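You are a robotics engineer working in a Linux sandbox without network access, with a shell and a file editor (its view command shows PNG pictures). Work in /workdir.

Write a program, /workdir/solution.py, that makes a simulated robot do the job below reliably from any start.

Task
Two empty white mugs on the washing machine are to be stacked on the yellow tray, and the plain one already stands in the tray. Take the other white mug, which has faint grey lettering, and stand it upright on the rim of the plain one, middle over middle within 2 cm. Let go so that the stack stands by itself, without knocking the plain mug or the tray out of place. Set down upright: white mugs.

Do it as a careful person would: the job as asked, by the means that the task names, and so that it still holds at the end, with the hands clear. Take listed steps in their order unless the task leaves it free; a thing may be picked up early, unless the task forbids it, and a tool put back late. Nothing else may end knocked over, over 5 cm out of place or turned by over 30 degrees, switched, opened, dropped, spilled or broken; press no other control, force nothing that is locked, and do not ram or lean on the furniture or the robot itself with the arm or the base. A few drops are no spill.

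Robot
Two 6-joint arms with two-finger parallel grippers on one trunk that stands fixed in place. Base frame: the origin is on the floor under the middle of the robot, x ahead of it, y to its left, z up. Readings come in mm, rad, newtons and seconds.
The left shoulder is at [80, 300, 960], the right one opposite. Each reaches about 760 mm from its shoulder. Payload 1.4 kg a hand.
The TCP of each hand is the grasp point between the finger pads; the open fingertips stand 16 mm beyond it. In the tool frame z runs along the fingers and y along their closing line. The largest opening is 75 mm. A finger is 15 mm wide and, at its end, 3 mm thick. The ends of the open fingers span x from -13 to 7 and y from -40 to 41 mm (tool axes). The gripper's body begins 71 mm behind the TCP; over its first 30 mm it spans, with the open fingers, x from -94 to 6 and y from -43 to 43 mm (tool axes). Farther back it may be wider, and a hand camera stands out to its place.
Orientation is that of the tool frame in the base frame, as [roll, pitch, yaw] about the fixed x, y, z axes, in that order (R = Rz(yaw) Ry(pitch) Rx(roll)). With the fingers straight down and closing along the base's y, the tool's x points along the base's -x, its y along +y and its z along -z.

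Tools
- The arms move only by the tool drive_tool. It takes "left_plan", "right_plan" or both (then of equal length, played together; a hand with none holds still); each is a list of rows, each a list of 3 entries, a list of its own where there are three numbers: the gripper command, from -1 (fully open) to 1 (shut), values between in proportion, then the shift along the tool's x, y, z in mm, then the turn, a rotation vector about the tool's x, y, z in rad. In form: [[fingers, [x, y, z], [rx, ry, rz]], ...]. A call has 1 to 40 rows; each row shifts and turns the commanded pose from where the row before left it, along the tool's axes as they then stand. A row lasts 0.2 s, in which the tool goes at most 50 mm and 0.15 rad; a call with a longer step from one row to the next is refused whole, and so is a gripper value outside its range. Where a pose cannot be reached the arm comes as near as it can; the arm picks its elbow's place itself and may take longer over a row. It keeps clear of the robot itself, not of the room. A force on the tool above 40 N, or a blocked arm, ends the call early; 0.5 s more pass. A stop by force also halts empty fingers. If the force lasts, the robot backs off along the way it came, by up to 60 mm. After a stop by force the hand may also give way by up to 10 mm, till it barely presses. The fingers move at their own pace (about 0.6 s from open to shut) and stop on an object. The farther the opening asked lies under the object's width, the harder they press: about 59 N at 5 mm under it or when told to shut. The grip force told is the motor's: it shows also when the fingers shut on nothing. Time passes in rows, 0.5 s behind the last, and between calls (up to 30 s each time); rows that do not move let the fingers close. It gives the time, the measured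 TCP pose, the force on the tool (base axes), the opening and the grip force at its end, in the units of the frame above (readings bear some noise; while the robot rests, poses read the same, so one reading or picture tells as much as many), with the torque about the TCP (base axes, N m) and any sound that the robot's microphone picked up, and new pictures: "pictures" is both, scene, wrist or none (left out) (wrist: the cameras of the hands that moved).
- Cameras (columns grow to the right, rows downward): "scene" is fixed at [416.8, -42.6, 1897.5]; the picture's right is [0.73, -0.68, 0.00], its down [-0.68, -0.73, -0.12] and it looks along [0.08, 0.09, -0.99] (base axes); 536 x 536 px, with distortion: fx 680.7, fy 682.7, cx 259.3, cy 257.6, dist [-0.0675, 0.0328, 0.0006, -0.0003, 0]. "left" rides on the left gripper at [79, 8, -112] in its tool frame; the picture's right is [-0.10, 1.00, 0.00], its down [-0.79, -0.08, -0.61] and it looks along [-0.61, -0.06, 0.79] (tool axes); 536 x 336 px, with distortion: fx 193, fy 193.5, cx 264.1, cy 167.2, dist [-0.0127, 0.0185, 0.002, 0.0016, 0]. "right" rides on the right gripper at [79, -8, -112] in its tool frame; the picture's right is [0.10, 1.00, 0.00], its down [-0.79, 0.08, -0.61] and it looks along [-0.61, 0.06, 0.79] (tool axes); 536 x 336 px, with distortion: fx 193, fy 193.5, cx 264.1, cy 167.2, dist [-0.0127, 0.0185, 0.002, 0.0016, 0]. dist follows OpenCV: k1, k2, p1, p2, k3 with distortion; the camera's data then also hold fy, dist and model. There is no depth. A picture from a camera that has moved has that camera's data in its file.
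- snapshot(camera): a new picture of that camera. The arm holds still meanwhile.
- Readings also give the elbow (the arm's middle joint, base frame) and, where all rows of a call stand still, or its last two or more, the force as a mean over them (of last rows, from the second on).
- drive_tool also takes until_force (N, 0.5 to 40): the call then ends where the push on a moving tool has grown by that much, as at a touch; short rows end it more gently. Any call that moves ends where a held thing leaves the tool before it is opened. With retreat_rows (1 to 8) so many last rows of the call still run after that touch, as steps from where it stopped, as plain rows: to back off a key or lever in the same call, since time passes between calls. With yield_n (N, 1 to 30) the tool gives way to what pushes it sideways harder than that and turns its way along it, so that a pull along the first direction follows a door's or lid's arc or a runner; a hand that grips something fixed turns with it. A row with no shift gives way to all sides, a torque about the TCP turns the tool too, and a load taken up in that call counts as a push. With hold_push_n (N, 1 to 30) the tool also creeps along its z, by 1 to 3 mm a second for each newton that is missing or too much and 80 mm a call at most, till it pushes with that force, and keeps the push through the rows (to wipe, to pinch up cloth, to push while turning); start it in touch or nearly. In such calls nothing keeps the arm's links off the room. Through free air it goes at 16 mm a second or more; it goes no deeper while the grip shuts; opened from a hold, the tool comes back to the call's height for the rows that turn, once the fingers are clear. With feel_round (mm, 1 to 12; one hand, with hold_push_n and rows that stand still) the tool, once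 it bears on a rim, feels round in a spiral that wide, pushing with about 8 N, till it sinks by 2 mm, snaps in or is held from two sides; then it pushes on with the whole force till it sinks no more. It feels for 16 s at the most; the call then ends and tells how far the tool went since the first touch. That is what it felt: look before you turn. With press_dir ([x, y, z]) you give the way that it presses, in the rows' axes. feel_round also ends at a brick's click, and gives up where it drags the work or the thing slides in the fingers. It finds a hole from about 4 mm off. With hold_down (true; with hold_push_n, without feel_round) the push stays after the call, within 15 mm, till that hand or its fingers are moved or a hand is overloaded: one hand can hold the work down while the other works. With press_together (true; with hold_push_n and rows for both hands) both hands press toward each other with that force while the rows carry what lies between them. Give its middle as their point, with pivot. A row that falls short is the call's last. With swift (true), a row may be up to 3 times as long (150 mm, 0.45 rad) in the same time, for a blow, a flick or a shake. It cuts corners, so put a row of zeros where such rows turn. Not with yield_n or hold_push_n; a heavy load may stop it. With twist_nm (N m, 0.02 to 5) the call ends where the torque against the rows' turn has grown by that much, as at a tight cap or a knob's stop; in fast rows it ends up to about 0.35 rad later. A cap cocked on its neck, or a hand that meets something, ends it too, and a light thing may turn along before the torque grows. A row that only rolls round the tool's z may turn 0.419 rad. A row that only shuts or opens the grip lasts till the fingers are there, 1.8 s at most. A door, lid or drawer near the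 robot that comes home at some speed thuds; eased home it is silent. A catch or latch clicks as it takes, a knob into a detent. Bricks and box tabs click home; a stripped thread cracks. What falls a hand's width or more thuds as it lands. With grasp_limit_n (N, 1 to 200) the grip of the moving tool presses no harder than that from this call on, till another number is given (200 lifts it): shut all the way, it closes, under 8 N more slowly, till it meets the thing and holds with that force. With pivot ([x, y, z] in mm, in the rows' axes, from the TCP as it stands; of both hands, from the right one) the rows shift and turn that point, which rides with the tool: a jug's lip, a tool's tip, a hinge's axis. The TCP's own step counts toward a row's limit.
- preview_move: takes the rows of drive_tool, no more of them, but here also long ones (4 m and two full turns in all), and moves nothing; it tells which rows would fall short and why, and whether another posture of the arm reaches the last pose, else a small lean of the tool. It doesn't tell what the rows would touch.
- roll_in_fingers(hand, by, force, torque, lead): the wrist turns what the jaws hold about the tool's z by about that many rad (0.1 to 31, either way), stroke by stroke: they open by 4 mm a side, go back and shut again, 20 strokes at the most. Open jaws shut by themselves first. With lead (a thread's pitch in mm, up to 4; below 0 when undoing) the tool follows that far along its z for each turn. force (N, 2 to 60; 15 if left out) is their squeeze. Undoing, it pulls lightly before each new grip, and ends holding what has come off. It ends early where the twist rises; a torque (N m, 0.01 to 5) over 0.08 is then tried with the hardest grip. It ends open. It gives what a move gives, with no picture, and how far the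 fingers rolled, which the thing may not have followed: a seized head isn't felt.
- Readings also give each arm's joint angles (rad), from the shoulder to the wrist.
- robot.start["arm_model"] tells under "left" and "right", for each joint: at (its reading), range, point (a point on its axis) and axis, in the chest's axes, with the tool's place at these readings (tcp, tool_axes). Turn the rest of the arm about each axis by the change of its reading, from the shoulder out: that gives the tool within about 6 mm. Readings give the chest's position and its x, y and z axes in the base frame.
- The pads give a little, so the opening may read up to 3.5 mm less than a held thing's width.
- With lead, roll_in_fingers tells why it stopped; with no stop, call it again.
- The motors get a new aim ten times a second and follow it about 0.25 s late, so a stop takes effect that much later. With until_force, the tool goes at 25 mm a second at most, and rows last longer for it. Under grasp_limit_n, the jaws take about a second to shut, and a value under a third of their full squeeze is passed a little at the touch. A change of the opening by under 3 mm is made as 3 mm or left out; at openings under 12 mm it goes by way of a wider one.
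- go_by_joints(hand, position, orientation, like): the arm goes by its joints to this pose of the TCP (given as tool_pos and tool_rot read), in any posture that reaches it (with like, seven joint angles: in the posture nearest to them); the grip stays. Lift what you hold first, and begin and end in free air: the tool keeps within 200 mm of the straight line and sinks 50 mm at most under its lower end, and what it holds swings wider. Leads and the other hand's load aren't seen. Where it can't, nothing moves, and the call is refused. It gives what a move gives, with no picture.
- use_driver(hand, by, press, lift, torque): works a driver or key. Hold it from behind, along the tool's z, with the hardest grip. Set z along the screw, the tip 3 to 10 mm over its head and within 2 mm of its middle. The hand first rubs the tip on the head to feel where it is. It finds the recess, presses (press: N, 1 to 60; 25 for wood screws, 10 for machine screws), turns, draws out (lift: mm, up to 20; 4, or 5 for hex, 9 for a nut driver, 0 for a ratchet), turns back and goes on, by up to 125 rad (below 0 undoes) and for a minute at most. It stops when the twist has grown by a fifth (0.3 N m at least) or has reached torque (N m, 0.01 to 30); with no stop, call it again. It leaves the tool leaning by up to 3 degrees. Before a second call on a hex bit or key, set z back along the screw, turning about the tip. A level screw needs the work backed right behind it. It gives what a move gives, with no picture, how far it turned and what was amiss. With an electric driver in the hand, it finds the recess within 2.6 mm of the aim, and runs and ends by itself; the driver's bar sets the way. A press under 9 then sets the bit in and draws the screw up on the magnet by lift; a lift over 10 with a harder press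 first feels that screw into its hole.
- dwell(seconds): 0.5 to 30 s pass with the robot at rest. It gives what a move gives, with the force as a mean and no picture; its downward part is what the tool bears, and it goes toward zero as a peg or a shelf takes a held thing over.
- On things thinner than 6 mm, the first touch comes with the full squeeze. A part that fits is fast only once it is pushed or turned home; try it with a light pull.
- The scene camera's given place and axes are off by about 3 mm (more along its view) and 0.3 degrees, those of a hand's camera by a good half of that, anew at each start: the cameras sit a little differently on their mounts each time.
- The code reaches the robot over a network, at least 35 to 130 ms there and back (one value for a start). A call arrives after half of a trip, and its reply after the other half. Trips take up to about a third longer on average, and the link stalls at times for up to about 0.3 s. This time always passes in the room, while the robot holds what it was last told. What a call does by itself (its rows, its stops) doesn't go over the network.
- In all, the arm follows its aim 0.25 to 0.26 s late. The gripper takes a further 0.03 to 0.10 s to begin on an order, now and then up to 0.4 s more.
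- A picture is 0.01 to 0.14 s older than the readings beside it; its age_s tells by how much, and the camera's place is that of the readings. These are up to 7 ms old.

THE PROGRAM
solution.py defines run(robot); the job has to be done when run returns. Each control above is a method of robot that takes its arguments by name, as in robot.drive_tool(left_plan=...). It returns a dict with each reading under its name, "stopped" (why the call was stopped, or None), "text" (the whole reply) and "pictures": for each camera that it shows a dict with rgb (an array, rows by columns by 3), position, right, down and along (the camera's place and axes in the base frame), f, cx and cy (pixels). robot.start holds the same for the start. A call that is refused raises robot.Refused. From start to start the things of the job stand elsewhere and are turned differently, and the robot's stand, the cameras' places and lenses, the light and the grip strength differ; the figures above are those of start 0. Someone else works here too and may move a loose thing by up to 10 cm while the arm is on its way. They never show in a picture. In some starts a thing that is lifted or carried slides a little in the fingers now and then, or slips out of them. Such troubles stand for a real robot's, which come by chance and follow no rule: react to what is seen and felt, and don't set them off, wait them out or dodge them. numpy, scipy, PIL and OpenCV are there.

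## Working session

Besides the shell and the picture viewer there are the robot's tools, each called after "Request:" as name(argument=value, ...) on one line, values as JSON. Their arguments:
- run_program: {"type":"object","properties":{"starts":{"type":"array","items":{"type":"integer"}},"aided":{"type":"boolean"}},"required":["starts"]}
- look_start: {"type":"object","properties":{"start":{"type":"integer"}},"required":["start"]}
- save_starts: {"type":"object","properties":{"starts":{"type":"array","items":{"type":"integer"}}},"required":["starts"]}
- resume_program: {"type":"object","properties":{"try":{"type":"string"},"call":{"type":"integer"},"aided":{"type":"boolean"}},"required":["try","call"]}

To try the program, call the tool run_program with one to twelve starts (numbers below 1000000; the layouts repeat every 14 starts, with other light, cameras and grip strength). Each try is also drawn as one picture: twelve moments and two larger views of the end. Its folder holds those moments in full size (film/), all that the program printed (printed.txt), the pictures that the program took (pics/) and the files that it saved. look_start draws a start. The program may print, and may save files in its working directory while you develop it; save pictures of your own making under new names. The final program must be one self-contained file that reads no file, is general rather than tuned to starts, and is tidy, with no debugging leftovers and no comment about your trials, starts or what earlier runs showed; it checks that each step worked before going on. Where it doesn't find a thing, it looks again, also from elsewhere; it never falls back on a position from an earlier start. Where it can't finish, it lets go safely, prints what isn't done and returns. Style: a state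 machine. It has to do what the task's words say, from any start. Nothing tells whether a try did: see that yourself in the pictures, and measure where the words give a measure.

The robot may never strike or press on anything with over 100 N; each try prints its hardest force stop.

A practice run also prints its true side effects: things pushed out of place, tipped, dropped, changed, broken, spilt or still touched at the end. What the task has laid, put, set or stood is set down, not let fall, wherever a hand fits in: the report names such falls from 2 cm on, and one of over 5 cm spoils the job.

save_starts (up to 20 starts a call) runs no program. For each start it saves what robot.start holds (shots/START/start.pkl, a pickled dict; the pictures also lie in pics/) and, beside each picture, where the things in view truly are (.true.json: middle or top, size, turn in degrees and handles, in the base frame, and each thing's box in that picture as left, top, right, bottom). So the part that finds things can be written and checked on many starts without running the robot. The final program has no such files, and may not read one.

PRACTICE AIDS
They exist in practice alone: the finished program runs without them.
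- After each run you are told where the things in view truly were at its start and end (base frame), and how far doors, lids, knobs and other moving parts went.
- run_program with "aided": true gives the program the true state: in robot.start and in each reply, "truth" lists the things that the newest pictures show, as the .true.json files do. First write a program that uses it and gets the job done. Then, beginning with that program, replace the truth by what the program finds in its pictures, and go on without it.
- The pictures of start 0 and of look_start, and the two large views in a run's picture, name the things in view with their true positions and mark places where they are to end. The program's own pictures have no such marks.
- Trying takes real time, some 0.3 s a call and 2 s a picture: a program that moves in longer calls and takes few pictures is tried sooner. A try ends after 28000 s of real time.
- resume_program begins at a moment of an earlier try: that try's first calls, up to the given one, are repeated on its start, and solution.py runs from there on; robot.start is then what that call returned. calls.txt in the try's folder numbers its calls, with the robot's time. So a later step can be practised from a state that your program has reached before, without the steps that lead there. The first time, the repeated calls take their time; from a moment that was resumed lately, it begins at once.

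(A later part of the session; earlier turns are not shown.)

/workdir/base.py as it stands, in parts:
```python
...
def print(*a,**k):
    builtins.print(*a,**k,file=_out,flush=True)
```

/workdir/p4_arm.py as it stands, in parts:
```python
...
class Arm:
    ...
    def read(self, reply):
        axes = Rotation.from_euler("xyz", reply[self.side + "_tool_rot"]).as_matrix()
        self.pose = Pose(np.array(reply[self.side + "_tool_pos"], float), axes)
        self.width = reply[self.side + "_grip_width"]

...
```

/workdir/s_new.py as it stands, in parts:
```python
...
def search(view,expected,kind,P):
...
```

```bash
cd /workdir && sed -n 420,800p solution.py
```

```text
    red, green, blue = view.sample(view.smooth, view.project(mug.foot + 62 * circle(36))).T
    return np.mean((blue < 0.5 * green) & (green > 0.62 * red) & (green < 1.1 * red) & (red > 0.2))


def tone_against(view, mug):
    """The picture's colours, with the white of the mug's rim as 1."""
    rim = mug.rim + 0.5 * (MUG_RADIUS + MUG_BORE) * circle(36)
    return view.smooth / np.median(view.sample(view.smooth, view.project(rim)), axis=0)


def handle_direction(view, mug):
    """The azimuth of a standing mug's handle: a white thing beside it with two parallel edges that soon end."""
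    outward = circle(120)
    clear = view.without([mug_solid(mug, 1.0)])

    def edge(out, radius, z, side):
        pixels = view.project(mug.foot + np.outer(radius, out) + np.outer(z, mug.axis) + side * np.cross(UP, out))
        along = np.gradient(pixels, axis=0)
        normals = unit(np.c_[-along[:, 1], along[:, 0]] + 1e-9)
        offsets, clarity = nearest_edges(view, pixels, normals, np.full(len(z), ANY_EDGE), 2)
        return clarity * np.exp(-(offsets / 1.5) ** 2) * clear.shows(pixels)

    bow = np.linspace(-0.6, 1.25, 12)
    edges = []
    for out in outward:
        left, right = (edge(out, MUG_RADIUS + 4 + 29 * np.cos(bow), 50 + 33 * np.sin(bow), side) for side in (-5, 5))
        beyond = [edge(out, HANDLE_REACH + np.linspace(10, 26, 5), np.full(5, 66.0), side) for side in (-5, 5)]
        edges.append(np.sqrt((left + 0.05) * (right + 0.05)).mean() * (1 - np.mean(beyond)))
    edges = 2 * np.array(edges) + np.roll(edges, 1) + np.roll(edges, -1)

    tone = tone_against(view, mug)
    white = (tone.min(axis=2) > 0.45) & (np.ptp(tone, axis=2) < 0.14 * tone.mean(axis=2))
    usable = cv2.erode(white.astype(np.uint8), np.ones((3, 3))) * (view.without([mug_solid(mug, 3.0)]).hidden == 0)
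    gain = usable / np.sqrt(view.energy + (2 * view.grain) ** 2)
    gx, gy = view.gx[..., 0] * gain, view.gy[..., 0] * gain
    xx, xy, yy = (cv2.GaussianBlur(part.astype(np.float32), (0, 0), 3.0) for part in (gx * gx, gx * gy, gy * gy))
    corners = (xx + yy) / 2 - np.hypot((xx - yy) / 2, xy)
    corners = view.sample(corners, view.project(mug.foot + 62 * outward + 68 * mug.axis))
    return azimuth_of(outward[np.argmax(edges ** 2 * (corners + 1e-4))])


def mug_solid(mug, margin):
    ring = circle(24)[:, :2] @ mug.cross_axes() * (MUG_RADIUS + margin)
    return np.concatenate([mug.foot - margin * mug.axis + ring, mug.rim + margin * mug.axis + ring])


# -------------------------------------------------------------------- arms

class Halted(Exception):
    """A move ended early or was refused."""


def slanted(azimuth, pitch):
    """Tool axes that point along azimuth, pitch below level, and close on a level line."""
    along = np.cos(pitch) * heading(azimuth) - np.sin(pitch) * UP
    closing = heading(azimuth + np.pi / 2)
    return np.c_[np.cross(closing, along), closing, along]


class Arm:
    """One arm. Its joints are soft, so the aim that it is sent differs from the pose that it reads."""

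    MAX_OPENING = 75.0

    def __init__(self, robot, side):
        self.robot, self.side = robot, side
        self.read(robot.start)
        self.aim = self.pose
        self.opening = self.MAX_OPENING

        model = robot.start["arm_model"][side]
        chest = np.array(robot.start["chest position"], float)
        base, shoulder, _, elbow, wrist, _, roll = np.array(model["point"], float) + chest
        tool = Pose(np.array(model["tcp"], float) + chest, np.array(model["tool_axes"], float).T)
        self.base = np.array([base[0], base[1], shoulder[2]])
        self.shoulder_out = apart(shoulder, base)
        self.upper, self.fore = np.linalg.norm(elbow - shoulder), np.linalg.norm(wrist - elbow)
        self.knuckle = tool.inverse().outward(np.array(model["point"][5]) + chest)
        self.knuckle[:2] = tool.inverse().outward(roll)[:2]
        self.wrist_link = np.linalg.norm(tool.outward(self.knuckle) - wrist)
        self.camera = tool.inverse().outward(np.array(robot.start["pictures"][side]["position"], float))
        self.rest = Pose(self.base + np.array([250.0, 0.1 * self.base[1], 45.0]), slanted(0.0, 75 * DEG))
        self.lookout = Pose(self.base + np.array([260.0, -0.25 * self.base[1], 160.0]),
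                            slanted(-np.sign(self.base[1]) * 40 * DEG, 55 * DEG))

    def read(self, reply):
        axes = Rotation.from_euler("xyz", reply[self.side + "_tool_rot"]).as_matrix()
        self.pose = Pose(np.array(reply[self.side + "_tool_pos"], float), axes)
        self.width = reply[self.side + "_grip_width"]

    @property
    def droop(self):
        """By how much the hand points lower than it is aimed: this grows with its load."""
        return rotvec(self.pose.axes @ self.aim.axes.T) @ heading(azimuth_of(self.pose.place - self.base) + np.pi / 2)

    def joints(self, pose):
        """Where the shoulder, wrist and knuckle lie with the tool at pose."""
        knuckle = pose.outward(self.knuckle)
        out = heading(azimuth_of(knuckle - self.base))
        along = pose.axes[:, 2]
        link = unit((along @ out) * out + along[2] * UP)
        return self.base + self.shoulder_out * out, knuckle - self.wrist_link * link, knuckle

    def slack(self, pose):
        """How far the arm is from being stretched straight at pose."""
        shoulder, wrist, _ = self.joints(pose)
        return self.upper + self.fore - np.linalg.norm(wrist - shoulder)

    def within_reach(self, pose, slack=12.0):
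        """The pose, drawn level toward the shoulder as far as reach demands."""
        inward = -heading(azimuth_of(pose.place - self.base))
        for _ in range(100):
            if self.slack(pose) >= slack:
                break
            pose = pose.shifted(3 * inward)
        return pose

    def solids(self, pose, width):
        """Convex bodies that enclose the fingers, the hand and the arm with the tool at pose."""
        half = width / 2
        ball = box((-1, 1), (-1, 1), (-1, 1))
        tool = [np.r_[box((-14, 9), (-half - 8, half + 8), (20,)), box((-55, 9), (-half - 34, half + 34), (-62,))],
                box((-96, 10), (-50, 50), (-60, -105)),
                box((-85, 0), (-42, 42), (-100, -205)),
                np.r_[self.camera + 20 * ball, self.knuckle + 20 * ball]]
        shoulder, wrist, knuckle = self.joints(pose)
        span = np.linalg.norm(wrist - shoulder)
        line = (wrist - shoulder) / span
        foot = min((self.upper ** 2 - self.fore ** 2 + span ** 2) / (2 * span), self.upper)
        elbow = shoulder + foot * line + np.sqrt(self.upper ** 2 - foot ** 2) * unit(UP - line[2] * line)
        limbs = [np.r_[a + 31 * ball, b + 31 * ball] for a, b in ((knuckle, wrist), (wrist, elbow))]
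        return [pose.outward(solid) for solid in tool] + limbs

    def drive(self, *aims, pace=30.0, pause=1):
        """Send the aim through these poses, pace mm a row at most."""
        fingers = 1 - 2 * self.opening / self.MAX_OPENING
        rows, here = [], self.aim
        for aim in aims:
            shift, twist = aim.place - here.place, rotvec(here.axes.T @ aim.axes)
            count = int(np.ceil(max(np.linalg.norm(shift) / pace, np.linalg.norm(twist) / (0.0035 * pace), 1)))
            for i in range(count):
                axes = here.axes @ turn(twist * i / count)
                rows.append([fingers, (axes.T @ shift / count).tolist(), (twist / count).tolist()])
            here = aim
        rows += [[fingers, [0, 0, 0], [0, 0, 0]]] * pause
        for first in range(0, len(rows), 40):
            try:
                reply = self.robot.drive_tool(**{self.side + "_plan": rows[first:first + 40]})
            except self.robot.Refused as refusal:
                raise Halted(str(refusal)) from refusal
            self.read(reply)
            short = [float(length) for length in re.findall(r"short by ([\d.]+) mm", reply["text"])]
            if reply["stopped"] or short:
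                self.aim = self.pose
                harmless = self.hangs_under(here, reply["stopped"]) if reply["stopped"] else max(short) < 8
                if harmless and first + 40 >= len(rows):
                    return
                raise Halted(reply["stopped"] or "out of reach")
        self.aim = here

    def hangs_under(self, aim, stop):
        """Whether the tool merely sags below aim, which the robot has taken for a blocked arm."""
        return "blocked" in stop and apart(aim.place, self.pose.place) < 25 and 40 < (aim.place - self.pose.place)[2] < 75

    def aim_for(self, pose):
        """The aim that brings the tool to pose if it trails the aim as it does now."""
        swing = turn(wrap(azimuth_of(pose.place - self.base) - azimuth_of(self.pose.place - self.base)) * UP)
        lag = swing @ self.aim.axes @ self.pose.axes.T @ swing.T
        return self.within_reach(Pose(pose.place + swing @ (self.aim.place - self.pose.place), lag @ pose.axes), 3.0)

    def move(self, *poses, pace=30.0):
        self.drive(*[self.aim_for(pose) for pose in poses], pace=pace)

    def settle(self, pose, tolerance):
        """Work the tool through the joints' friction till it reads close to pose, in height above all."""
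        for _ in range(10):
            if apart(self.pose.place, pose.place) < 2 * tolerance and abs(self.pose.place[2] - pose.place[2]) < tolerance:
                return
            self.move(pose, pace=5)

    def set_opening(self, opening):
        self.opening = opening
        self.drive(pause=4)


# ---------------------------------------------------------------- planning

# side +1: the hand is left of the mug; pick and place are the hand's azimuths; cost counts in degrees of pitch.
Grip = namedtuple("Grip", "arm side pitch pick place cost")
PITCHES = np.array([56, 50, 46, 42, 39, 36, 33, 30]) * DEG
SKEWS = np.array([0, -10, 10, -20, 20, -30, 30]) * DEG
PINCH_CHORD = 39.0  # a finger that spans more of the round wall wedges the mug out
PINCH_OPENING = 44.0
CLEARANCE = 30.0
SPARE_PITCH = 7 * DEG  # reach kept in hand for righting a mug that has slid
TWIST = 12 * DEG  # by how much a mug may turn as it is pinched and let go
STEEP_PITCH = 48 * DEG  # from here on the fingers lie deep on the wall
DETOUR_COST = 4.0  # what setting the mug down on the way has to gain
NO_GRIP_COST = 200.0
FRONT_BERTH = 50.0  # a mug farther in front of the plain one is close to the worktop's edge
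TRAY_BERTH = 230.0  # a mug less far beside the plain one is close to the tray's edge


def pinch_pose(mug, azimuth, side, pitch, chord=PINCH_CHORD):
    """The tool's pose for pinching a mug's wall where the wall runs along azimuth."""
    ahead = 16 * np.cos(pitch) + 7.5 * np.sin(pitch)
    depth = np.clip((chord - ahead - 7 / np.sin(pitch)) * np.tan(pitch), 3.5, 20.0)
    behind = depth / np.tan(pitch) + 7 / np.sin(pitch)
    place = (0.5 * (behind - ahead) * heading(azimuth) - depth * UP
             + side * 0.5 * (MUG_RADIUS + MUG_BORE - 2) * heading(azimuth + np.pi / 2))
    return Pose(mug.rim, turn_between(UP, mug.axis)).then(Pose(place, slanted(azimuth, pitch)))


class Planner(namedtuple("Planner", "arms scene plain plain_handle handle failed")):
    """Chooses the lettered mug's next move. The handles are azimuths; failed lists the grips that went wrong."""

    def next_move(self, mug):
        """The goal and the grip for it (None if there is none).

        The goal is the plain mug's rim, or a place on the worktop from which that is better reached.
        """
        stack = upright(self.plain.foot, STACK_Z)
        picks, places = self.holds(mug), self.holds(stack, SPARE_PITCH, watched=True)
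        direct = self.best_grip(mug, self.handle, picks, places)
        if direct and direct.pitch > STEEP_PITCH and not self.failures(direct.arm, direct.side):
            return stack, direct
        goal, best, least = stack, direct, direct.cost - DETOUR_COST if direct else NO_GRIP_COST
        for spot in self.free_spots(mug):
            between = self.holds(spot)
            grip = self.best_grip(mug, self.handle, picks, between, crossing_cost=50)
            if grip is None or (direct and grip.pitch < direct.pitch):
                continue
            handle = self.handle + grip.place - grip.pick
            onward = [self.best_grip(spot, handle + twist, between, places) for twist in (-TWIST, TWIST)]
            cost = np.mean([following.cost if following else NO_GRIP_COST for following in onward])
            if cost < least:
                goal, best, least = spot, grip, cost
        return goal, best or self.best_grip(mug, self.handle, picks, self.holds(stack, watched=True))

    def failures(self, arm, side):
        return sum(grip.arm is arm and grip.side == side for grip in self.failed)

    def best_grip(self, mug, handle, picks, places, crossing_cost=10):
        """The best way to take the mug from one of the holds in picks to one in places, or None.

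        Steep pinches hold best. Beyond that, the two handles should end up in line, and the
        pinched side, toward which a loose mug swings, should not face the worktop's edge.
        """
        at_edge = mug.foot[0] < self.plain.foot[0] - FRONT_BERTH
        grips = []
        for arm, side, pitch in picks:
            for (pick, pick_cost), (place, place_cost) in product(picks[arm, side, pitch], places[arm, side, pitch]):
                if abs(wrap(pick + side * np.pi / 2 - handle)) > 52 * DEG:
                    crossed = crossing_cost * (1 - np.cos(handle + place - pick - self.plain_handle))
                    facing_edge = max(side * np.sin(pick), 0) if at_edge else 0
                    cost = pick_cost + place_cost + crossed + 6 * facing_edge + 2 * self.failures(arm, side)
                    grips.append(Grip(arm, side, pitch, pick, place, cost - pitch / DEG))
        return min(grips, key=lambda grip: grip.cost, default=None)

    def holds(self, mug, spare=0.0, watched=False):
        """For each arm, side and pitch: the azimuths from which the mug is reached clear of the plain one, with costs.

        The hand should lie in line with the arm and, if watched, not hide the mug from the scene camera.
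        """
        raised = mug.nudged(CLEARANCE * UP, 0)
        pixels = draw(self.scene, raised, outline(raised, self.scene.eye))[0]
        holds = {way: [] for way in product(self.arms, (1, -1), PITCHES)}
        for (arm, side, pitch), skew in product(holds, SKEWS):
            azimuth = azimuth_of(mug.foot - arm.base) + side * MUG_RADIUS / apart(mug.foot, arm.base) + skew
            if arm.slack(pinch_pose(raised, azimuth, side, pitch + spare).shifted(5 * UP)) < 12:
                continue
            pose = pinch_pose(mug, azimuth, side, pitch)
            parts = np.array([pose.place, pose.outward(arm.camera)])
            if np.any((parts[:, 2] < STACK_Z + 40) & (apart(parts, self.plain.foot) < HANDLE_REACH + 20)):
                continue
            shown = self.scene.without(arm.solids(pose.shifted(CLEARANCE * UP), 7)).shows(pixels).mean() if watched else 1
            holds[arm, side, pitch].append((azimuth, 0.08 * abs(skew) / DEG + 60 * max(0.55 - shown, 0)))
        return holds

    def free_spots(self, mug):
        """Places on bare worktop between the mug and the tray or the line of its near side."""
        tone = tone_against(self.scene, self.plain)
        footprint = np.r_[(MUG_RADIUS + 26) * circle(24), (HANDLE_REACH + 12) * heading(self.handle) + 10 * circle(4)]
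        near_side = [(self.plain.foot[0] - 80, y, 0) for y in np.linspace(self.plain.foot[1], mug.foot[1], 4)]
        for toward in (self.plain.foot, *near_side):
            for distance in np.arange(40, apart(toward, mug.foot), 20):
                spot = upright(mug.foot + distance * heading(azimuth_of(toward - mug.foot)), WORKTOP_Z)
                points = np.r_[spot.foot + footprint, spot.foot + footprint[:24] + (TRAY_EDGE_Z - WORKTOP_Z) * UP]
                colours = self.scene.sample(tone, self.scene.project(points))
                if np.all(np.ptp(colours, axis=1) < 0.3 * colours.mean(axis=1) + 0.05):
                    yield spot


# ----------------------------------------------------------------- the job

WORK_MIDDLE = np.array([520.0, 0.0, 0.0])
WIDEST_PINCH = 7.8  # a wider one lies too deep on the round wall
FIRM_PINCH = 5.5  # a narrower one has slid out toward the fingertips
WELL_STACKED = 15.0  # the largest offset that is left as it is
MAX_SETBACKS = 12
MAX_SEARCHES = 3
SAG_OUT, SAG_DOWN, SAG_PITCH = 11.0, 21.0, 4 * DEG  # how the hand gives way under a mug


class Job:
    """The state machine: each state does one step, checks it and returns the next state.

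    Mugs and goals are kept as the scene camera places them. The arm's readings differ from
    that by `bias` and `lean_fix`, which are measured anew wherever both are at hand.
    """

    def __init__(self, robot):
        self.robot = robot
        self.arms = [Arm(robot, "left"), Arm(robot, "right")]
        self.scene = None          # the view of the last survey
        self.sighted = None        # the plain and the lettered mug, as far as that view shows them
        self.plain = None          # the mug in the tray
        self.lettered = None       # the mug to be moved, where it was last seen
        self.home = None           # where it last stood on the worktop
        self.plain_handle = None   # the azimuths of the two handles
        self.handle = None
        self.goal = None
        self.grip = None
        self.chord = PINCH_CHORD
        self.failed = []           # the grips that went wrong with the mug where it stands now
        self.held = None           # the lettered mug in the tool's frame, while it is pinched
        self.bias = np.zeros(3)
        self.lean_fix = np.eye(3)
        self.plain_hidden = False  # the plain mug is in place but can't be seen under the held one
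        self.reseats = 0
        self.moves = 0
        self.searches = 0
        self.setbacks = []

    def run(self):
        state = self.clear_view
        while state is not None:
            try:
                state = state()
            except Halted as reason:
                state = self.setback(f"the arm halted ({reason})")

    @property
    def arm(self):
        return self.grip.arm

    @property
    def stacking(self):
        return self.goal.foot[2] == STACK_Z

    @property
    def holding(self):
        return self.held is not None and self.arm.opening == 0 and self.arm.width > 1

    def setback(self, trouble):
        """Note what went wrong and choose the state that makes a fresh try possible."""
        print("Setback:", trouble)
        self.setbacks.append(trouble)
        self.failed += [self.grip] if self.grip else []
        if len(self.setbacks) > MAX_SETBACKS + 2:
            return self.give_up
        if self.holding:
            return self.put_back
        return self.withdraw if self.grip else self.clear_view

    def search_again(self, trouble):
        """A setback that only a new look can mend."""
        self.searches += 1
        following = self.setback(trouble)
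        return following if self.searches < MAX_SEARCHES else self.give_up

    # Seeing.

    def look(self, camera):
        reply = self.robot.snapshot(camera=camera)
        return View(reply["pictures"][camera])

    def look_from_above(self):
        solids = [solid + self.bias for arm in self.arms for solid in arm.solids(arm.pose, arm.width)]
        return self.look("scene").without(solids)
```

```bash
cd /workdir && sed -n 800,1161p solution.py
```

```text
    def identify(self, view, mugs):
        """Tell the mug in the tray from the other one; either may be missing."""
        in_tray = [mug for mug in mugs if tray_round(view, mug) > 0.3]
        if self.plain is None:
            plain = max(in_tray, key=lambda mug: tray_round(view, mug), default=None)
        else:
            plain = min(in_tray, key=lambda mug: apart(mug.foot, self.plain.foot), default=None)
        return plain, next((mug for mug in mugs if mug is not plain), None)

    def note_mugs(self, plain, lettered, handle):
        if self.failed and apart(lettered.foot, self.lettered.foot) > 25:
            self.failed = []
        guess = upright(plain.foot, TRAY_FLOOR_Z)
        fit = track(self.scene, guess, 6, (20, 20, 0.3), 0.002)
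        self.plain = fit.mug if fit.match > FAIR_MATCH else guess
        self.plain_handle = handle_direction(self.scene, self.plain)
        self.lettered, self.handle = lettered, handle

    def see_standing(self, expected):
        """The standing mug as the working hand's camera and the arm's readings place it, or None."""
        view = self.look(self.arm.side)
        return track_near(view, [swung(view, expected, np.array(shift)) for shift in product((0, -46, 46), repeat=2)])

    def held_well(self, share=0.0):
        """Measure anew how the mug lies in the fingers, and whether it has kept this share of its depth in them."""
        tool = self.arm.pose
        least = share * (self.held.rim @ self.held.axis)
        guesses = [self.held.carried(tool).turned(tool.place, turn(angle * DEG * tool.axes[:, 1]))
                   for angle in (0, -9, 9, -18, 18)]
        mug = track_near(self.look(self.arm.side), guesses)
        if mug is None:
            return False
        self.held = mug.carried(self.arm.pose.inverse())
        self.lettered = self.held_in_scene()
        return self.held.rim @ self.held.axis > least and self.arm.width > 2

    def held_in_scene(self):
        mug = self.held.carried(self.arm.pose)
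        return Mug(mug.foot + self.bias, self.lean_fix @ mug.axis)

    def see_held_from_above(self, scene, reach, lean):
        """Correct the arm's readings by where the scene camera sees the held mug."""
        expected = self.held_in_scene()
        fit = track(scene, expected, reach, (15, 15, 1), lean, (-lean, 0, lean))
        if fit.match < GOOD_MATCH:
            return False
        self.lettered = fit.mug
        self.bias[:2] += (fit.mug.foot - expected.foot)[:2]
        self.lean_fix = turn_between(expected.axis, fit.mug.axis) @ self.lean_fix
        return True

    def plain_in_place(self, scene):
        """Whether what shows of the plain mug under the lettered one lies where the whole of it was seen."""
        fit = refine(scene.without([mug_solid(self.lettered, 3)]), self.plain, self.plain, (3, 3, 0.3), 0.002)
        return fit.match > GOOD_MATCH and apart(fit.mug.foot, self.plain.foot) < 4

    # Moving with the mug.

    def pose_for(self, foot, azimuth):
        """The tool's pose that holds the mug with its foot at foot, as upright as reach allows."""
        slack = 6 if apart(foot, self.plain.foot) < MUG_RADIUS else 20
        axes = slanted(azimuth, self.grip.pitch)
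        axes = turn_between(self.lean_fix @ axes @ self.held.axis, UP) @ axes
        for tilt in np.arange(16) * DEG:
            tilted = turn(-tilt * heading(azimuth + np.pi / 2)) @ axes
            pose = Pose(foot + MUG_RADIUS * tilt * UP - self.bias - tilted @ self.held.foot, tilted)
            if self.arm.slack(pose) >= slack:
                break
        return self.arm.within_reach(pose, slack)

    def in_front(self, place, z):
        """The place at height z, no farther back than the tray: tall things stand behind that."""
        return np.array([min(place[0], self.plain.foot[0] + 15), place[1], z])

    def touch_down(self, seat):
        """Sink in small steps toward the pose seat till the mug bears on something; False if it doesn't.

        The mug bears when the tool has lost more way than the joints' friction can account for.
        At the height of seat less will do, if the tool stands still and the hand droops less than while it sank.
        """
        arm = self.arm
        step, friction = 3.0, 13.0
        lost, hanging = -friction, arm.droop - DEG
        for _ in range(int((arm.pose.place[2] - seat.place[2] + 70) / step)):
            height = arm.pose.place[2]
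            arm.drive(arm.aim_for(Pose(np.r_[seat.place[:2], height], seat.axes)).shifted(-step * UP), pace=6)
            sunk, gap = height - arm.pose.place[2], arm.pose.place[2] - seat.place[2]
            lost += step - sunk
            if sunk > 0.7 * step:
                lost, hanging = 0.0, arm.droop
            relieved = gap < 2 and sunk < 0.3 * step and arm.droop < hanging - 1.2 * DEG
            if lost > (9 if relieved else 19):
                return True
            if gap < -30:
                break
        return False

    def take_up(self, azimuth):
        """Raise the mug straight off what it bears on."""
        self.arm.move(self.pose_for(self.held_in_scene().foot + 55 * UP, azimuth), pace=8)

    def back_off(self):
        """Open the fingers if they pinch anything, and draw them up and back from the mug."""
        arm = self.arm
        self.held = None
        if 1 < arm.width < PINCH_OPENING - 4:
            arm.set_opening(PINCH_OPENING)
        rise = min(self.lettered.rim[2] - self.bias[2] + 62 - arm.pose.place[2], 85)
        if rise > 0 and apart(arm.pose.place, arm.rest.place) > 50:
            azimuth, pitch = azimuth_of(arm.pose.axes[:, 2]), np.arcsin(-arm.pose.axes[2, 2])
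            out = arm.pose.shifted(0.65 * rise * UP - 10 * heading(azimuth))
            clear = Pose(arm.pose.place + rise * UP - 50 * heading(azimuth), slanted(azimuth, min(pitch, 42 * DEG)))
            arm.move(arm.within_reach(out), arm.within_reach(clear), pace=15)

    # States.

    def clear_view(self):
        for arm in self.arms:
            arm.move(arm.pose.shifted(max(arm.rest.place[2] - 50 - arm.pose.place[2], 0) * UP), arm.rest, pace=40)
        return self.survey

    def survey(self):
        """Find the mugs from above: side by side, or stacked."""
        self.bias, self.lean_fix = np.zeros(3), np.eye(3)
        scene = self.scene = self.look_from_above()
        plain, lettered = self.sighted = self.identify(scene, find_standing(scene, WORKTOP_Z, WORK_MIDDLE, 420))
        if plain and lettered:
            self.note_mugs(plain, lettered, handle_direction(scene, lettered))
            return self.plan
        on_top = find_standing(scene, STACK_Z, self.plain.foot, 130) if self.moves else []
        if on_top:
            self.lettered = on_top[0]
            return self.inspect
        return self.look_around

    def look_around(self):
        """Look with the hands' cameras for what the survey missed; what it did show tells how far they are off."""
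        for arm in self.arms:
            arm.move(arm.lookout.shifted(-25 * self.searches * UP), pace=40)
            view = self.look(arm.side).without(arm.solids(arm.pose, arm.width)[:1])
            arm.move(arm.rest, pace=40)
            mugs = find_standing(view, WORKTOP_Z + 10, WORK_MIDDLE, 300, 20, 0.08, CLEAR_MATCH)
            nearby = self.identify(view, [mug for mug in mugs if abs(mug.foot[2] - WORKTOP_Z) < 55])
            pairs = list(zip(self.sighted, nearby))
            error = next((near.foot - above.foot for above, near in pairs
                          if above and near and apart(near.foot, above.foot) < 60), 0.0)
            plain, lettered = (above or (near and upright(near.foot - error, WORKTOP_Z)) for above, near in pairs)
            if plain and lettered and apart(plain.foot, lettered.foot) > 2 * MUG_RADIUS:
                seen = (self.scene, lettered) if self.sighted[1] else (view, nearby[1])
                self.note_mugs(plain, lettered, handle_direction(*seen))
                return self.plan
        return self.search_again("the two mugs were not both found standing upright")

    def inspect(self):
        """Measure the stack."""
        top = self.lettered = refine(self.scene, self.lettered, self.lettered, (20, 20, 0.3), 0.05).mug
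        if not self.plain_in_place(self.scene):
            below = track(self.scene.without([mug_solid(top, 3)]), upright(top.foot, TRAY_FLOOR_Z), 28, (30, 30, 0.3), 0.002)
            if below.match > GOOD_MATCH:
                self.plain = below.mug
        offset = apart(top.foot, self.plain.foot)
        if offset <= WELL_STACKED and top.tilt < 4 * DEG:
            print(f"Done: the mug stands on the plain one, {offset:.0f} mm from its middle.")
            return None
        self.setbacks.append(f"the mug stands {offset:.0f} mm off the plain one's middle, "
                             f"tilted by {top.tilt / DEG:.0f} degrees")
        print("Setback:", self.setbacks[-1])
        self.handle = handle_direction(self.scene, top)
        return self.plan

    def plan(self):
        if len(self.setbacks) > MAX_SETBACKS or self.moves > MAX_SETBACKS:
            return self.give_up
        if self.home is None or (self.lettered.foot[2] < TRAY_EDGE_Z and tray_round(self.scene, self.lettered) < 0.3):
            self.home = self.lettered
        planner = Planner(self.arms, self.scene, self.plain, self.plain_handle, self.handle, self.failed)
        self.goal, self.grip = planner.next_move(self.lettered)
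        self.chord = PINCH_CHORD
        if self.grip is None:
            return self.search_again("no hand reaches both mugs")
        return self.approach

    def approach(self):
        """Bring the open hand to where its camera sees the mug from close by."""
        arm, grip = self.arm, self.grip
        pinch = pinch_pose(self.lettered, grip.pick, grip.side, grip.pitch)
        viewpoint = arm.within_reach(pinch.shifted(82 * UP - 48 * heading(grip.pick)))
        arm.opening = PINCH_OPENING
        arm.move(arm.pose.shifted(25 * UP), arm.within_reach(viewpoint.shifted(35 * UP)), viewpoint, pace=40)
        mug = self.see_standing(self.lettered)
        if mug is None or apart(mug.foot, self.lettered.foot) > 32 + 150 * mug.tilt:
            return self.setback("the hand's camera did not find the mug where it had been seen")
        self.relate(mug)
        return self.straddle

    def relate(self, mug):
        """Take the difference between the scene camera and the arm from the standing mug as the hand sees it."""
        self.bias = self.lettered.foot - mug.foot
        self.lean_fix = turn_between(mug.axis, self.lettered.axis)

    def straddle(self):
        """Lower one finger inside the mug's wall and one outside it, looking on the way."""
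        arm, grip = self.arm, self.grip
        mug = Mug(self.lettered.foot - self.bias, self.lean_fix.T @ self.lettered.axis)
        for height, tolerance in ((48, 0), (12, 0), (0, 2.5), (0, 3), (0, 4)):
            pose = pinch_pose(mug, grip.pick, grip.side, grip.pitch, self.chord)
            pose = pose.shifted(height * (mug.axis - 0.25 * heading(grip.pick)))
            arm.move(pose, pace=6 + 0.3 * height)
            arm.settle(pose, 4 if height else 1.5)
            before, mug = mug, self.see_standing(mug)
            if mug is None or apart(mug.foot, before.foot) > 15:
                return self.setback("the mug was lost from its place as the fingers came down")
            miss = arm.pose.place - pinch_pose(mug, grip.pick, grip.side, grip.pitch, self.chord).place
            if abs(miss @ mug.axis) < tolerance and np.linalg.norm(miss) < 2 * tolerance:
                self.relate(mug)
                self.held = mug.carried(arm.pose.inverse())
                return self.pinch
        return self.setback("the fingers did not come to lie about the mug's wall")

    def pinch(self):
        """Shut the fingers on the wall; if they lie too deep, try again higher up."""
        arm = self.arm
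        arm.set_opening(0.0)
        if arm.width > WIDEST_PINCH and self.chord > PINCH_CHORD - 6:
            self.chord -= min(2.5 * (arm.width - WIDEST_PINCH) + 3, 6)
            self.held = None
            arm.set_opening(PINCH_OPENING)
            return self.straddle
        if arm.width > 11 or not self.held_well():
            self.back_off()
            return self.setback("the fingers did not close well on the mug's wall")
        return self.lift

    def lift(self):
        """Take up the mug's weight, against the arm's sag, and raise it away from the edges of tray and worktop."""
        arm = self.arm
        self.moves += 1
        self.plain_hidden, self.reseats = False, 0
        at_home = apart(self.lettered.foot, self.home.foot) < MUG_RADIUS
        in_front, beside, _ = self.plain.foot - self.lettered.foot
        lacking = np.clip([in_front - FRONT_BERTH, TRAY_BERTH - abs(beside), 0], 0, 55)
        aside = at_home * lacking * [1, -np.sign(beside), 0]
        outward = heading(azimuth_of(arm.aim.place - arm.base))
        loaded = Pose(arm.aim.place + SAG_OUT * outward + SAG_DOWN * UP,
                      turn(SAG_PITCH * np.cross(outward, UP)) @ arm.aim.axes)
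        arm.drive(arm.within_reach(loaded, 3), arm.within_reach(loaded.shifted(12 * UP), 3),
                  arm.within_reach(loaded.shifted(55 * UP - 8 * outward + aside), 6), pace=12.5)
        if at_home:
            self.home = upright(self.held_in_scene().foot, WORKTOP_Z)
        if not self.held_well(0.3):
            return self.setback("the mug slid too far in the fingers as it was lifted")
        return self.carry

    def carry(self):
        """Rise to the height of travel and bring the mug over its goal."""
        arm, grip = self.arm, self.grip
        here = self.held_in_scene().foot
        height = max(here[2], self.goal.foot[2] + CLEARANCE + 4)
        if height > here[2] + 10:
            arm.move(self.pose_for(upright(here, height).foot, grip.pick),
                     self.pose_for(self.in_front(here, height), grip.pick), pace=20)
            if not self.held_well(0.3):
                return self.setback("the mug slid too far in the fingers as it was raised")
        arm.move(self.pose_for(upright(self.goal.foot, height).foot, grip.place), pace=25)
        return self.align

    def align(self):
        """Hold the mug upright just over its goal, as the scene camera sees both."""
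        for attempt in range(6):
            held_well = self.held_well()
            scene = self.look_from_above()
            seen = held_well and self.see_held_from_above(scene, 12 if attempt else 32, 0.06)
            if self.stacking:
                if not seen:
                    return self.setback("the mug was not seen to lie well in the fingers")
                if not self.plain_hidden and not self.plain_in_place(scene):
                    return self.find_plain
            offset = apart(self.lettered.foot, self.goal.foot)
            close = offset < 6 and self.lettered.tilt < (2 + attempt) * DEG if self.stacking else offset < 12
            if not seen or (attempt and close):
                return self.lower
            self.arm.move(self.pose_for(self.goal.foot + 22 * UP, self.grip.place), pace=12)
        return self.setback("the mug could not be held over the plain one") if self.stacking else self.lower

    def find_plain(self):
        """Take the mug aside and look for the plain one anew."""
        grip = self.grip
        aside = 95 * grip.side * heading(grip.place + np.pi / 2) - 55 * heading(grip.place)
        self.arm.move(self.pose_for(self.goal.foot + (CLEARANCE + 8) * UP, grip.place),
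                      self.pose_for(self.goal.foot + (CLEARANCE + 8) * UP + aside, grip.place), pace=25)
        scene = self.look_from_above().without([mug_solid(self.held_in_scene(), 8)])
        plain = self.identify(scene, find_standing(scene, TRAY_FLOOR_Z, self.plain.foot, 180))[0]
        if plain is None or not self.held_well():
            return self.setback("the plain mug is no longer where it was seen")
        self.plain, self.goal, self.plain_hidden = plain, upright(plain.foot, STACK_Z), True
        return self.carry

    def lower(self):
        """Set the mug down by touch; on the plain mug, see that it sits over the middle."""
        if not self.touch_down(self.pose_for(self.goal.foot, self.grip.place)):
            return self.setback("the mug met nothing where it was to be set down")
        if not self.stacking:
            return self.release
        firm = self.held_well() and self.arm.width > FIRM_PINCH
        gap = self.held_in_scene().foot[2] - STACK_Z
        if abs(gap) < 16:
            self.bias[2] -= gap
            seen = self.see_held_from_above(self.look_from_above(), 12, 0.015)
            if seen and apart(self.lettered.foot, self.goal.foot) < (10 if firm else WELL_STACKED):
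                return self.release
        self.reseats += 1
        if self.reseats > 3:
            return self.setback("the mug could not be seated on the plain one's middle")
        self.take_up(self.grip.place)
        return self.align

    def release(self):
        self.arm.set_opening(PINCH_OPENING)
        if self.arm.width < PINCH_OPENING - 8:
            return self.setback("the fingers did not open")
        self.lettered = self.goal
        return self.withdraw

    def put_back(self):
        """Take the mug to where it last stood on the worktop, to be gripped anew."""
        arm, grip, home = self.arm, self.grip, self.home.foot
        here = self.held_in_scene().foot
        low = WORKTOP_Z + CLEARANCE + 10
        height = max(here[2], STACK_Z + CLEARANCE + 15 if self.stacking else low)
        self.goal, self.grip = upright(home, WORKTOP_Z), grip._replace(place=grip.pick)
        if apart(here, home) < MUG_RADIUS:
            arm.move(self.pose_for(upright(home, min(here[2], low)).foot, grip.pick), pace=20)
            return self.lower
        arm.move(self.pose_for(upright(here, height).foot, azimuth_of(arm.pose.axes[:, 2])), pace=12)
        way = self.in_front(home, height), upright(home, height).foot, upright(home, low).foot
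        arm.move(*[self.pose_for(foot, grip.pick) for foot in way], pace=20)
        return self.align

    def withdraw(self):
        self.back_off()
        self.arm.opening = PINCH_OPENING
        self.arm.move(self.arm.rest, pace=35)
        return self.survey

    def give_up(self):
        try:
            if self.holding:
                self.touch_down(self.arm.pose.shifted((WORKTOP_Z - self.held_in_scene().foot[2]) * UP))
                self.lettered = self.held_in_scene()
            if self.grip:
                self.back_off()
                self.arm.move(self.arm.rest, pace=35)
        except Halted as reason:
            print(f"The arm halted on its way clear ({reason}).")
        print("Not done: the lettered mug does not stand on the middle of the plain one.",
              f"Last setback: {self.setbacks[-1]}." if self.setbacks else "")
        return None


def run(robot):
    Job(robot).run()
```

```bash
cd /workdir && sed -n 120,260p runs/032_start148/out.txt | cut -c1-170
```

```text
   mv l 78.9 [540.1 -98.6 973.8] lag [ -0.2   0.6 -10.3] [-0.1  0.8  0.3] F [0.7 0.2 1.9] w 44.0 slack 60  
   pic 17 left  wrapp [528 -109 850] yaw -3 tilt 0 plain [550 80 854] yaw 0 tilt 0
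   fit hand [ 521.8 -134.8  887.6] d [-0.3  2.9  0.2] lean [-4.6  7.7] match 0.58 seen 0.84
   straddle miss [ 0.9 -3.7  0.8]
   bias [  6.2  27.  -37.6] [-4.6  7.7]
STATE pinch
   mv l 80.9 [540.2 -98.7 973.5] lag [ -0.4   0.6 -10. ] [-0.2  0.9  0.3] F [0.3 0.3 2.5] w 6.2 slack 60  
   pic 18 left  wrapp [530 -116 852] yaw 4 tilt 2 plain [550 80 854] yaw 0 tilt 0
   fit hand [ 521.6 -139.2  890.5] d [-0.4 -4.3  3.2] lean [-3.9  8.3] match 0.53 seen 0.89
   held [ -2.4 -36.9  11.2] [-0.7  1.2] depth 10.4
STATE lift
   mv l 83.7 [ 536.5 -126.8 1016.5] lag [10.3 -2.3 23. ] [-0.4 -4.2  0.5] F [-13.1   0.7  -7.6] w 6.2 slack 19  
   pic 19 left  wrapp [525 -140 891] yaw 4 tilt 1 plain [550 80 854] yaw 0 tilt 0
   fit hand [ 518.1 -167.4  933.5] d [ 1.1 -1.6  0.5] lean [-4.   9.1] match 0.53 seen 0.89
   held [ -3.1 -35.8  11.3] [-2.3  2.2] depth 10.1
STATE carry
   mv l 86.6 [ 523.6 -119.5 1072.8] lag [10.8 -2.4 61. ] [ -0.3 -10.2   0.4] F [-0.3  0.  -1.8] w 6.2 slack 18 stopped in row 7 (left hand): the arm was blocked; the comm
   pic 20 left  wrapp [515 -136 946] yaw 4 tilt 3 plain [550 80 854] yaw 0 tilt 0
   fit hand [ 510.5 -159.3  988.4] d [-0.9  2.  -0.9] lean [-7.4  7.6] match 0.47 seen 0.89
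   held [ -2.  -37.2  10.9] [-0.3  0.7] depth 10.5
   mv l 90.7 [ 560.9   98.9 1082. ] lag [-2.7 -1.8 23.4] [ 0.7 -1.8 -0.8] F [ 3.1 -0.5 -2.8] w 6.2 slack 58  ['stops so far: 1']
STATE align
   pic 21 left  wrapp [547 67 962] yaw 13 tilt 5 plain [551 85 854] yaw 0 tilt 0
   fit hand [ 549.    52.2 1000.5] d [ 3.6 -3.6  0.9] lean [-3.7  9.7] match 0.52 seen 0.92
   held [ -0.1 -36.1  11.1] [-2.2  2.2] depth 9.7
   pic 22 scene  wrapp [547 67 962] yaw 13 tilt 5 plain [551 85 854] yaw 0 tilt 0
   fit above [545.8  65.6 963. ] d [ -9.5 -13.6   0.1] lean [3.1 3.9] match 0.63 seen 0.89
   off goal [ -4.9 -16.7  12. ] bias [ -3.3  13.3 -37.6]
   fit below [551.4  87.4 854. ] d [0.7 5.1 0. ] lean [0. 0.] match 0.67 seen 0.30
STATE find_plain
   mv l 95.3 [ 560.   219.8 1111.8] lag [-2.  -2.1 23.4] [ 1.5 -1.7 -1.1] F [ 6.   1.2 -0.7] w 6.2 slack 56  ['stops so far: 1']
   pic 23 scene  wrapp [546 182 993] yaw 12 tilt 3 plain [551 85 854] yaw 0 tilt 0
   pic 24 left  wrapp [546 182 993] yaw 12 tilt 3 plain [551 85 854] yaw 0 tilt 0
   fit hand [ 551.4  178.2 1027.6] d [-1.2  0.5  0.3] lean [-7.6  7.2] match 0.55 seen 0.92
   held [ -3.  -36.1  11.4] [-3.1  2.3] depth 10.1
STATE carry
   mv l 98.5 [ 559.8  114.2 1123.9] lag [ 3.2 -1.  12.2] [ 1.  -0.4 -0.3] F [-5.3  0.9 -6.1] w 6.2 slack 37  ['stops so far: 1']
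STATE align
   pic 25 left  wrapp [548 87 1003] yaw 11 tilt 1 plain [551 85 854] yaw 0 tilt 0
   fit hand [ 551.7   76.5 1039.8] d [0.3 1.5 1.2] lean [-8.7  4.5] match 0.43 seen 0.94
   held [ -3.1 -37.3  12.8] [-3.   0.7] depth 12.4
   pic 26 scene  wrapp [548 87 1003] yaw 11 tilt 1 plain [551 85 854] yaw 0 tilt 0
   fit above [ 549.7   89.2 1002.3] d [ 1.3 -0.7  0.1] lean [-0.4 -0.5] match 0.68 seen 0.70
   off goal [-2.1  1.8 51.3] bias [ -1.9  12.7 -37.6]
   mv l 102.3 [ 565.1  111.7 1085.1] lag [-0.2 -0.4 21.3] [ 0.7 -1.9 -0.2] F [6. 1. 0.] w 6.2 slack 55  ['stops so far: 1']
   pic 27 left  wrapp [552 85 963] yaw 12 tilt 2 plain [551 85 854] yaw 0 tilt 0
   fit hand [555.   73.2 999.5] d [ 0.3 -1.  -1.6] lean [-6.5  5. ] match 0.54 seen 0.92
   held [ -2.4 -36.5  11. ] [-3.   1.7] depth 10.1
   pic 28 scene  wrapp [552 85 963] yaw 12 tilt 2 plain [551 85 854] yaw 0 tilt 0
   fit above [552.2  87.9 961.9] d [-0.9  2.  -0. ] lean [ 1.2 -0.7] match 0.69 seen 0.67
   off goal [ 0.4  0.5 10.9] bias [ -2.8  14.7 -37.6]
STATE lower
   mv l 104.7 [ 562.4  112.2 1079.1] lag [ 0.1 -0.1 24.3] [ 0.9 -2.2 -0.3] F [6.8 0.6 0.2] w 6.2 slack 65  ['stops so far: 1']
   lost 0.0 gap 5.2
   mv l 105.7 [ 562.8  112.1 1076.7] lag [-0.   0.2 23.7] [ 1.1 -2.4 -0.5] F [ 6.6 -0.4  0. ] w 6.2 slack 68  ['stops so far: 1']
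   lost 0.0 gap 2.8
   mv l 106.7 [ 563.   112.7 1074.3] lag [-0.2 -0.1 23.1] [ 0.9 -2.2 -0.5] F [7.1 0.8 0.2] w 6.2 slack 71  ['stops so far: 1']
   lost 0.0 gap 0.4
   mv l 107.7 [ 563.   112.1 1074.3] lag [-0.5  0.1 20.1] [ 0.9 -1.5 -0.5] F [8.  0.9 0.9] w 6.2 slack 72  ['stops so far: 1']
   lost 3.0 gap 0.4
   mv l 108.6 [ 563.   113.  1073.7] lag [-0.5 -0.5 17.7] [ 0.9 -1.  -0.5] F [ 0.4  0.4 -3.9] w 6.2 slack 71  ['stops so far: 1']
   lost 5.4 gap -0.2
   mv l 109.6 [ 562.7  112.  1073.4] lag [-0.6 -0.1 15. ] [ 0.9 -0.4 -0.4] F [ 1.3 -0.5 -2.5] w 6.2 slack 71  ['stops so far: 1']
   lost 8.1 gap -0.5
   mv l 110.6 [ 562.5  111.8 1073.2] lag [-0.6  0.6 12.2] [ 1.   0.1 -0.5] F [ 1.6  1.4 -2. ] w 6.2 slack 71  ['stops so far: 1']
   lost 10.9 gap -0.7
   pic 29 left  wrapp [552 84 952] yaw 12 tilt 1 plain [551 85 854] yaw 0 tilt 0
   fit hand [553.4  72.5 987. ] d [-1.7  0.9 -1.1] lean [-7.   5.2] match 0.59 seen 0.89
   held [ -1.9 -36.7  10.3] [-1.5  1.6] depth 9.3
   contact gap -1.6
   pic 30 scene  wrapp [552 84 952] yaw 12 tilt 1 plain [551 85 854] yaw 0 tilt 0
   fit above [553.1  86.2 951. ] d [ 2.5 -1.   0. ] lean [-0.2 -0. ] match 0.64 seen 0.72
   off goal [ 1.3 -1.2  0. ] bias [ -0.4  13.7 -36. ]
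STATE release
   mv l 113.2 [ 564.2  110.5 1078.5] lag [-2.6  1.2  6.9] [ 1.2  1.  -0.4] F [ 0.7  1.2 -1.1] w 44.1 slack 71  ['stops so far: 1']
STATE withdraw
   mv l 115.6 [ 523.3  133.1 1155.6] lag [-5.8  2.1 -2.6] [ 1.3  3.2 -0.2] F [5.6 0.5 2.5] w 44.1 slack 56  ['stops so far: 1']
   mv l 118.4 [315.7 318.3 991.6] lag [-11.   14.   10.8] [3.1 2.5 0.2] F [ 3.1 -1.4  1.4] w 44.1 slack 155  ['stops so far: 1']
STATE survey
   pic 31 scene  wrapp [552 84 951] yaw 12 tilt 0 plain [551 85 854] yaw 0 tilt 0
   survey None None
STATE inspect
   top [553.2  86.5 951. ] 0.050603998199370955
   fit below [551.6  87.4 854. ] d [-0.1  0.   0. ] lean [0. 0.] match 0.76 seen 0.24
DONE 1.7213880150192697
```

```bash
cd /workdir && grep -l "was blocked" runs/0[23]*/out.txt | wc -l; ls -d runs/0[23]*/ | wc -l; grep -B3 -A2 "was blocked" runs/0[23]*/out.txt | cut -c1-230 | grep -E "STATE|blocked" | head -40
cat > st7.py <<'E'
import glob,re,sys
for f in sorted(glob.glob('runs/0*/out.txt')):
    if int(f[5:8])<int(sys.argv[1]): continue
    L=open(f).read().split('\n')
    for i,l in enumerate(L):
        if l.startswith('STATE carry'):
            j=i+1
            while j<len(L) and not L[j].startswith('STATE'): j+=1
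            seg=L[i+1:j]
            pics=[re.search(r'wrapp \[\s*(-?\d+)\s+(-?\d+)\s+(-?\d+)\] yaw (-?\d+) tilt (\d+)',s) for s in seg if 'pic' in s]
            nxt=re.search(r'wrapp \[\s*(-?\d+)\s+(-?\d+)\s+(-?\d+)\] yaw (-?\d+) tilt (\d+)',L[j+1]) if j+1<len(L) else None
            if pics and pics[0] and nxt:
                print(f[5:18],'rise z',pics[0].group(3),'tilt',pics[0].group(5),' over goal z',nxt.group(3),'tilt',nxt.group(5), 'blocked' if any('blocked' in s for s in seg) else '')
E
python3 st7.py 24
```

```text
3
85
runs/028_start78/out.txt-STATE carry
runs/028_start78/out.txt:   mv l 90.8 [ 529.  -118.5 1084.8] lag [ 7.9 -1.3 58.6] [-0.4 -9.9  0.3] F [-0.9 -0.5 -1.7] w 6.8 slack 18 stopped in row 5 (left hand): the arm was blocked; the commanded pose is now the measured one ['s
runs/028_start78/out.txt-STATE lift
runs/028_start78/out.txt:   mv l 136.5 [ 520.9 -109.  1002. ] lag [ 4.6  2.3 41.9] [-0.4 -5.8  0.6] F [-1.1 -0.  -2.4] w 7.2 slack 39 stopped in row 8 (left hand): the arm was blocked; the commanded pose is now the measured one ['
runs/028_start84/out.txt:   mv l 105.1 [562.7 -68.5 972.8] lag [13.3 -0.1 52.1] [-0.6 -8.4  0.1] F [-2.4  0.  -1.1] w 6.2 slack 63 stopped in row 2 (left hand): the arm was blocked; the commanded pose is now the measured one ['sto
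runs/028_start84/out.txt-STATE lift
runs/028_start84/out.txt:   mv l 197.5 [ 531.5 -119.8  988.9] lag [12.3 -1.8 61.8] [ 0.5 -9.2 -0.4] F [ 0.3  0.1 -1.6] w 7.1 slack 53 stopped in row 8 (left hand): the arm was blocked; the commanded pose is now the measured one ['
runs/032_start148/out.txt-STATE carry
runs/032_start148/out.txt:   mv l 86.6 [ 523.6 -119.5 1072.8] lag [10.8 -2.4 61. ] [ -0.3 -10.2   0.4] F [-0.3  0.  -1.8] w 6.2 slack 18 stopped in row 7 (left hand): the arm was blocked; the commanded pose is now the measured one
024_start54/o rise z 1001 tilt 6  over goal z 985 tilt 2 
024_start55/o rise z 996 tilt 11  over goal z 1011 tilt 4 
024_start56/o rise z 1000 tilt 6  over goal z 972 tilt 3 
024_start57/o rise z 971 tilt 9  over goal z 1005 tilt 2 
024_start58/o rise z 1001 tilt 2  over goal z 979 tilt 1 
024_start59/o rise z 967 tilt 10  over goal z 1007 tilt 2 
024_start60/o rise z 1007 tilt 6  over goal z 985 tilt 2 
024_start61/o rise z 978 tilt 10  over goal z 1011 tilt 7 
024_start62/o rise z 980 tilt 6  over goal z 1002 tilt 2 
024_start64/o rise z 995 tilt 2  over goal z 977 tilt 4 
024_start67/o rise z 987 tilt 7  over goal z 993 tilt 6 
024_start67/o rise z 974 tilt 9  over goal z 1004 tilt 2 
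024_start70/o rise z 991 tilt 6  over goal z 987 tilt 2 
025_start57/o rise z 979 tilt 9  over goal z 1009 tilt 2 
025_start58/o rise z 987 tilt 11  over goal z 1000 tilt 5 
025_start67/o rise z 995 tilt 4  over goal z 994 tilt 2 
025_start72/o rise z 995 tilt 13  over goal z 1004 tilt 2 
026_start11/o rise z 984 tilt 5  over goal z 993 tilt 1 
026_start11/o rise z 989 tilt 7  over goal z 1000 tilt 1 
026_start13/o rise z 998 tilt 13  over goal z 1010 tilt 7 
026_start13/o rise z 997 tilt 12  over goal z 1006 tilt 4 
026_start4/ou rise z 986 tilt 12  over goal z 1003 tilt 4 
026_start4/ou rise z 989 tilt 13  over goal z 1005 tilt 2 
026_start58/o rise z 979 tilt 8  over goal z 993 tilt 1 
026_start58/o rise z 991 tilt 8  over goal z 998 tilt 5 
026_start67/o rise z 993 tilt 9  over goal z 1006 tilt 1 
026_start67/o rise z 980 tilt 7  over goal z 1008 tilt 4 
026_start8/ou rise z 996 tilt 1  over goal z 987 tilt 4 
026_start8/ou rise z 999 tilt 3  over goal z 975 tilt 4 
027_start73/o rise z 1006 tilt 7  over goal z 977 tilt 2 
027_start74/o rise z 997 tilt 4  over goal z 984 tilt 4 
027_start75/o rise z 987 tilt 10  over goal z 995 tilt 4 
027_start76/o rise z 991 tilt 2  over goal z 984 tilt 2 
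027_start77/o rise z 977 tilt 9  over goal z 1009 tilt 2 
027_start78/o rise z 998 tilt 1  over goal z 980 tilt 4 
027_start79/o rise z 1006 tilt 7  over goal z 985 tilt 0 
027_start80/o rise z 982 tilt 11  over goal z 1016 tilt 5 
027_start81/o rise z 988 tilt 5  over goal z 999 tilt 2 
027_start84/o rise z 990 tilt 6  over goal z 979 tilt 3 
027_start85/o rise z 976 tilt 12  over goal z 991 tilt 1 
027_start89/o rise z 986 tilt 10  over goal z 1010 tilt 4 
028_start73/o rise z 1002 tilt 2  over goal z 984 tilt 2 
028_start76/o rise z 980 tilt 12  over goal z 998 tilt 1 
028_start78/o rise z 958 tilt 3  over goal z 992 tilt 3 
028_start84/o rise z 965 tilt 3  over goal z 978 tilt 7 
028_start84/o rise z 991 tilt 7  over goal z 985 tilt 7 
029_start110/ rise z 976 tilt 10  over goal z 1000 tilt 2 
029_start17/o rise z 964 tilt 8  over goal z 998 tilt 3 
029_start79/o rise z 977 tilt 12  over goal z 999 tilt 2 
029_start87/o rise z 965 tilt 9  over goal z 1005 tilt 3 
029_start92/o rise z 981 tilt 1  over goal z 982 tilt 4 
029_start93/o rise z 978 tilt 10  over goal z 1000 tilt 3 
029_start96/o rise z 979 tilt 10  over goal z 996 tilt 1 
030_start116/ rise z 975 tilt 8  over goal z 1003 tilt 2 
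030_start119/ rise z 980 tilt 10  over goal z 1007 tilt 2 
030_start122/ rise z 974 tilt 11  over goal z 1003 tilt 4 
030_start125/ rise z 984 tilt 1  over goal z 985 tilt 2 
030_start130/ rise z 973 tilt 7  over goal z 1007 tilt 3 
030_start133/ rise z 983 tilt 12  over goal z 999 tilt 2 
030_start138/ rise z 974 tilt 9  over goal z 1000 tilt 2 
030_start82/o rise z 975 tilt 9  over goal z 992 tilt 2 
031_start125/ rise z 1001 tilt 13  over goal z 1006 tilt 4 
031_start142/ rise z 997 tilt 14  over goal z 995 tilt 7 
031_start57/o rise z 986 tilt 0  over goal z 983 tilt 5 
031_start61/o rise z 984 tilt 12  over goal z 1005 tilt 3 
031_start74/o rise z 977 tilt 7  over goal z 1003 tilt 1 
031_start75/o rise z 980 tilt 13  over goal z 996 tilt 3 
031_start82/o rise z 976 tilt 10  over goal z 996 tilt 3 
032_start140/ rise z 966 tilt 6  over goal z 993 tilt 3 
032_start141/ rise z 986 tilt 10  over goal z 995 tilt 1 
032_start148/ rise z 946 tilt 3  over goal z 962 tilt 5 blocked
032_start151/ rise z 996 tilt 9  over goal z 998 tilt 1 
032_start154/ rise z 1001 tilt 6  over goal z 978 tilt 2 
032_start156/ rise z 981 tilt 12  over goal z 1000 tilt 2 
032_start160/ rise z 977 tilt 10  over goal z 996 tilt 1 
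032_start57/o rise z 981 tilt 10  over goal z 1009 tilt 2 
```

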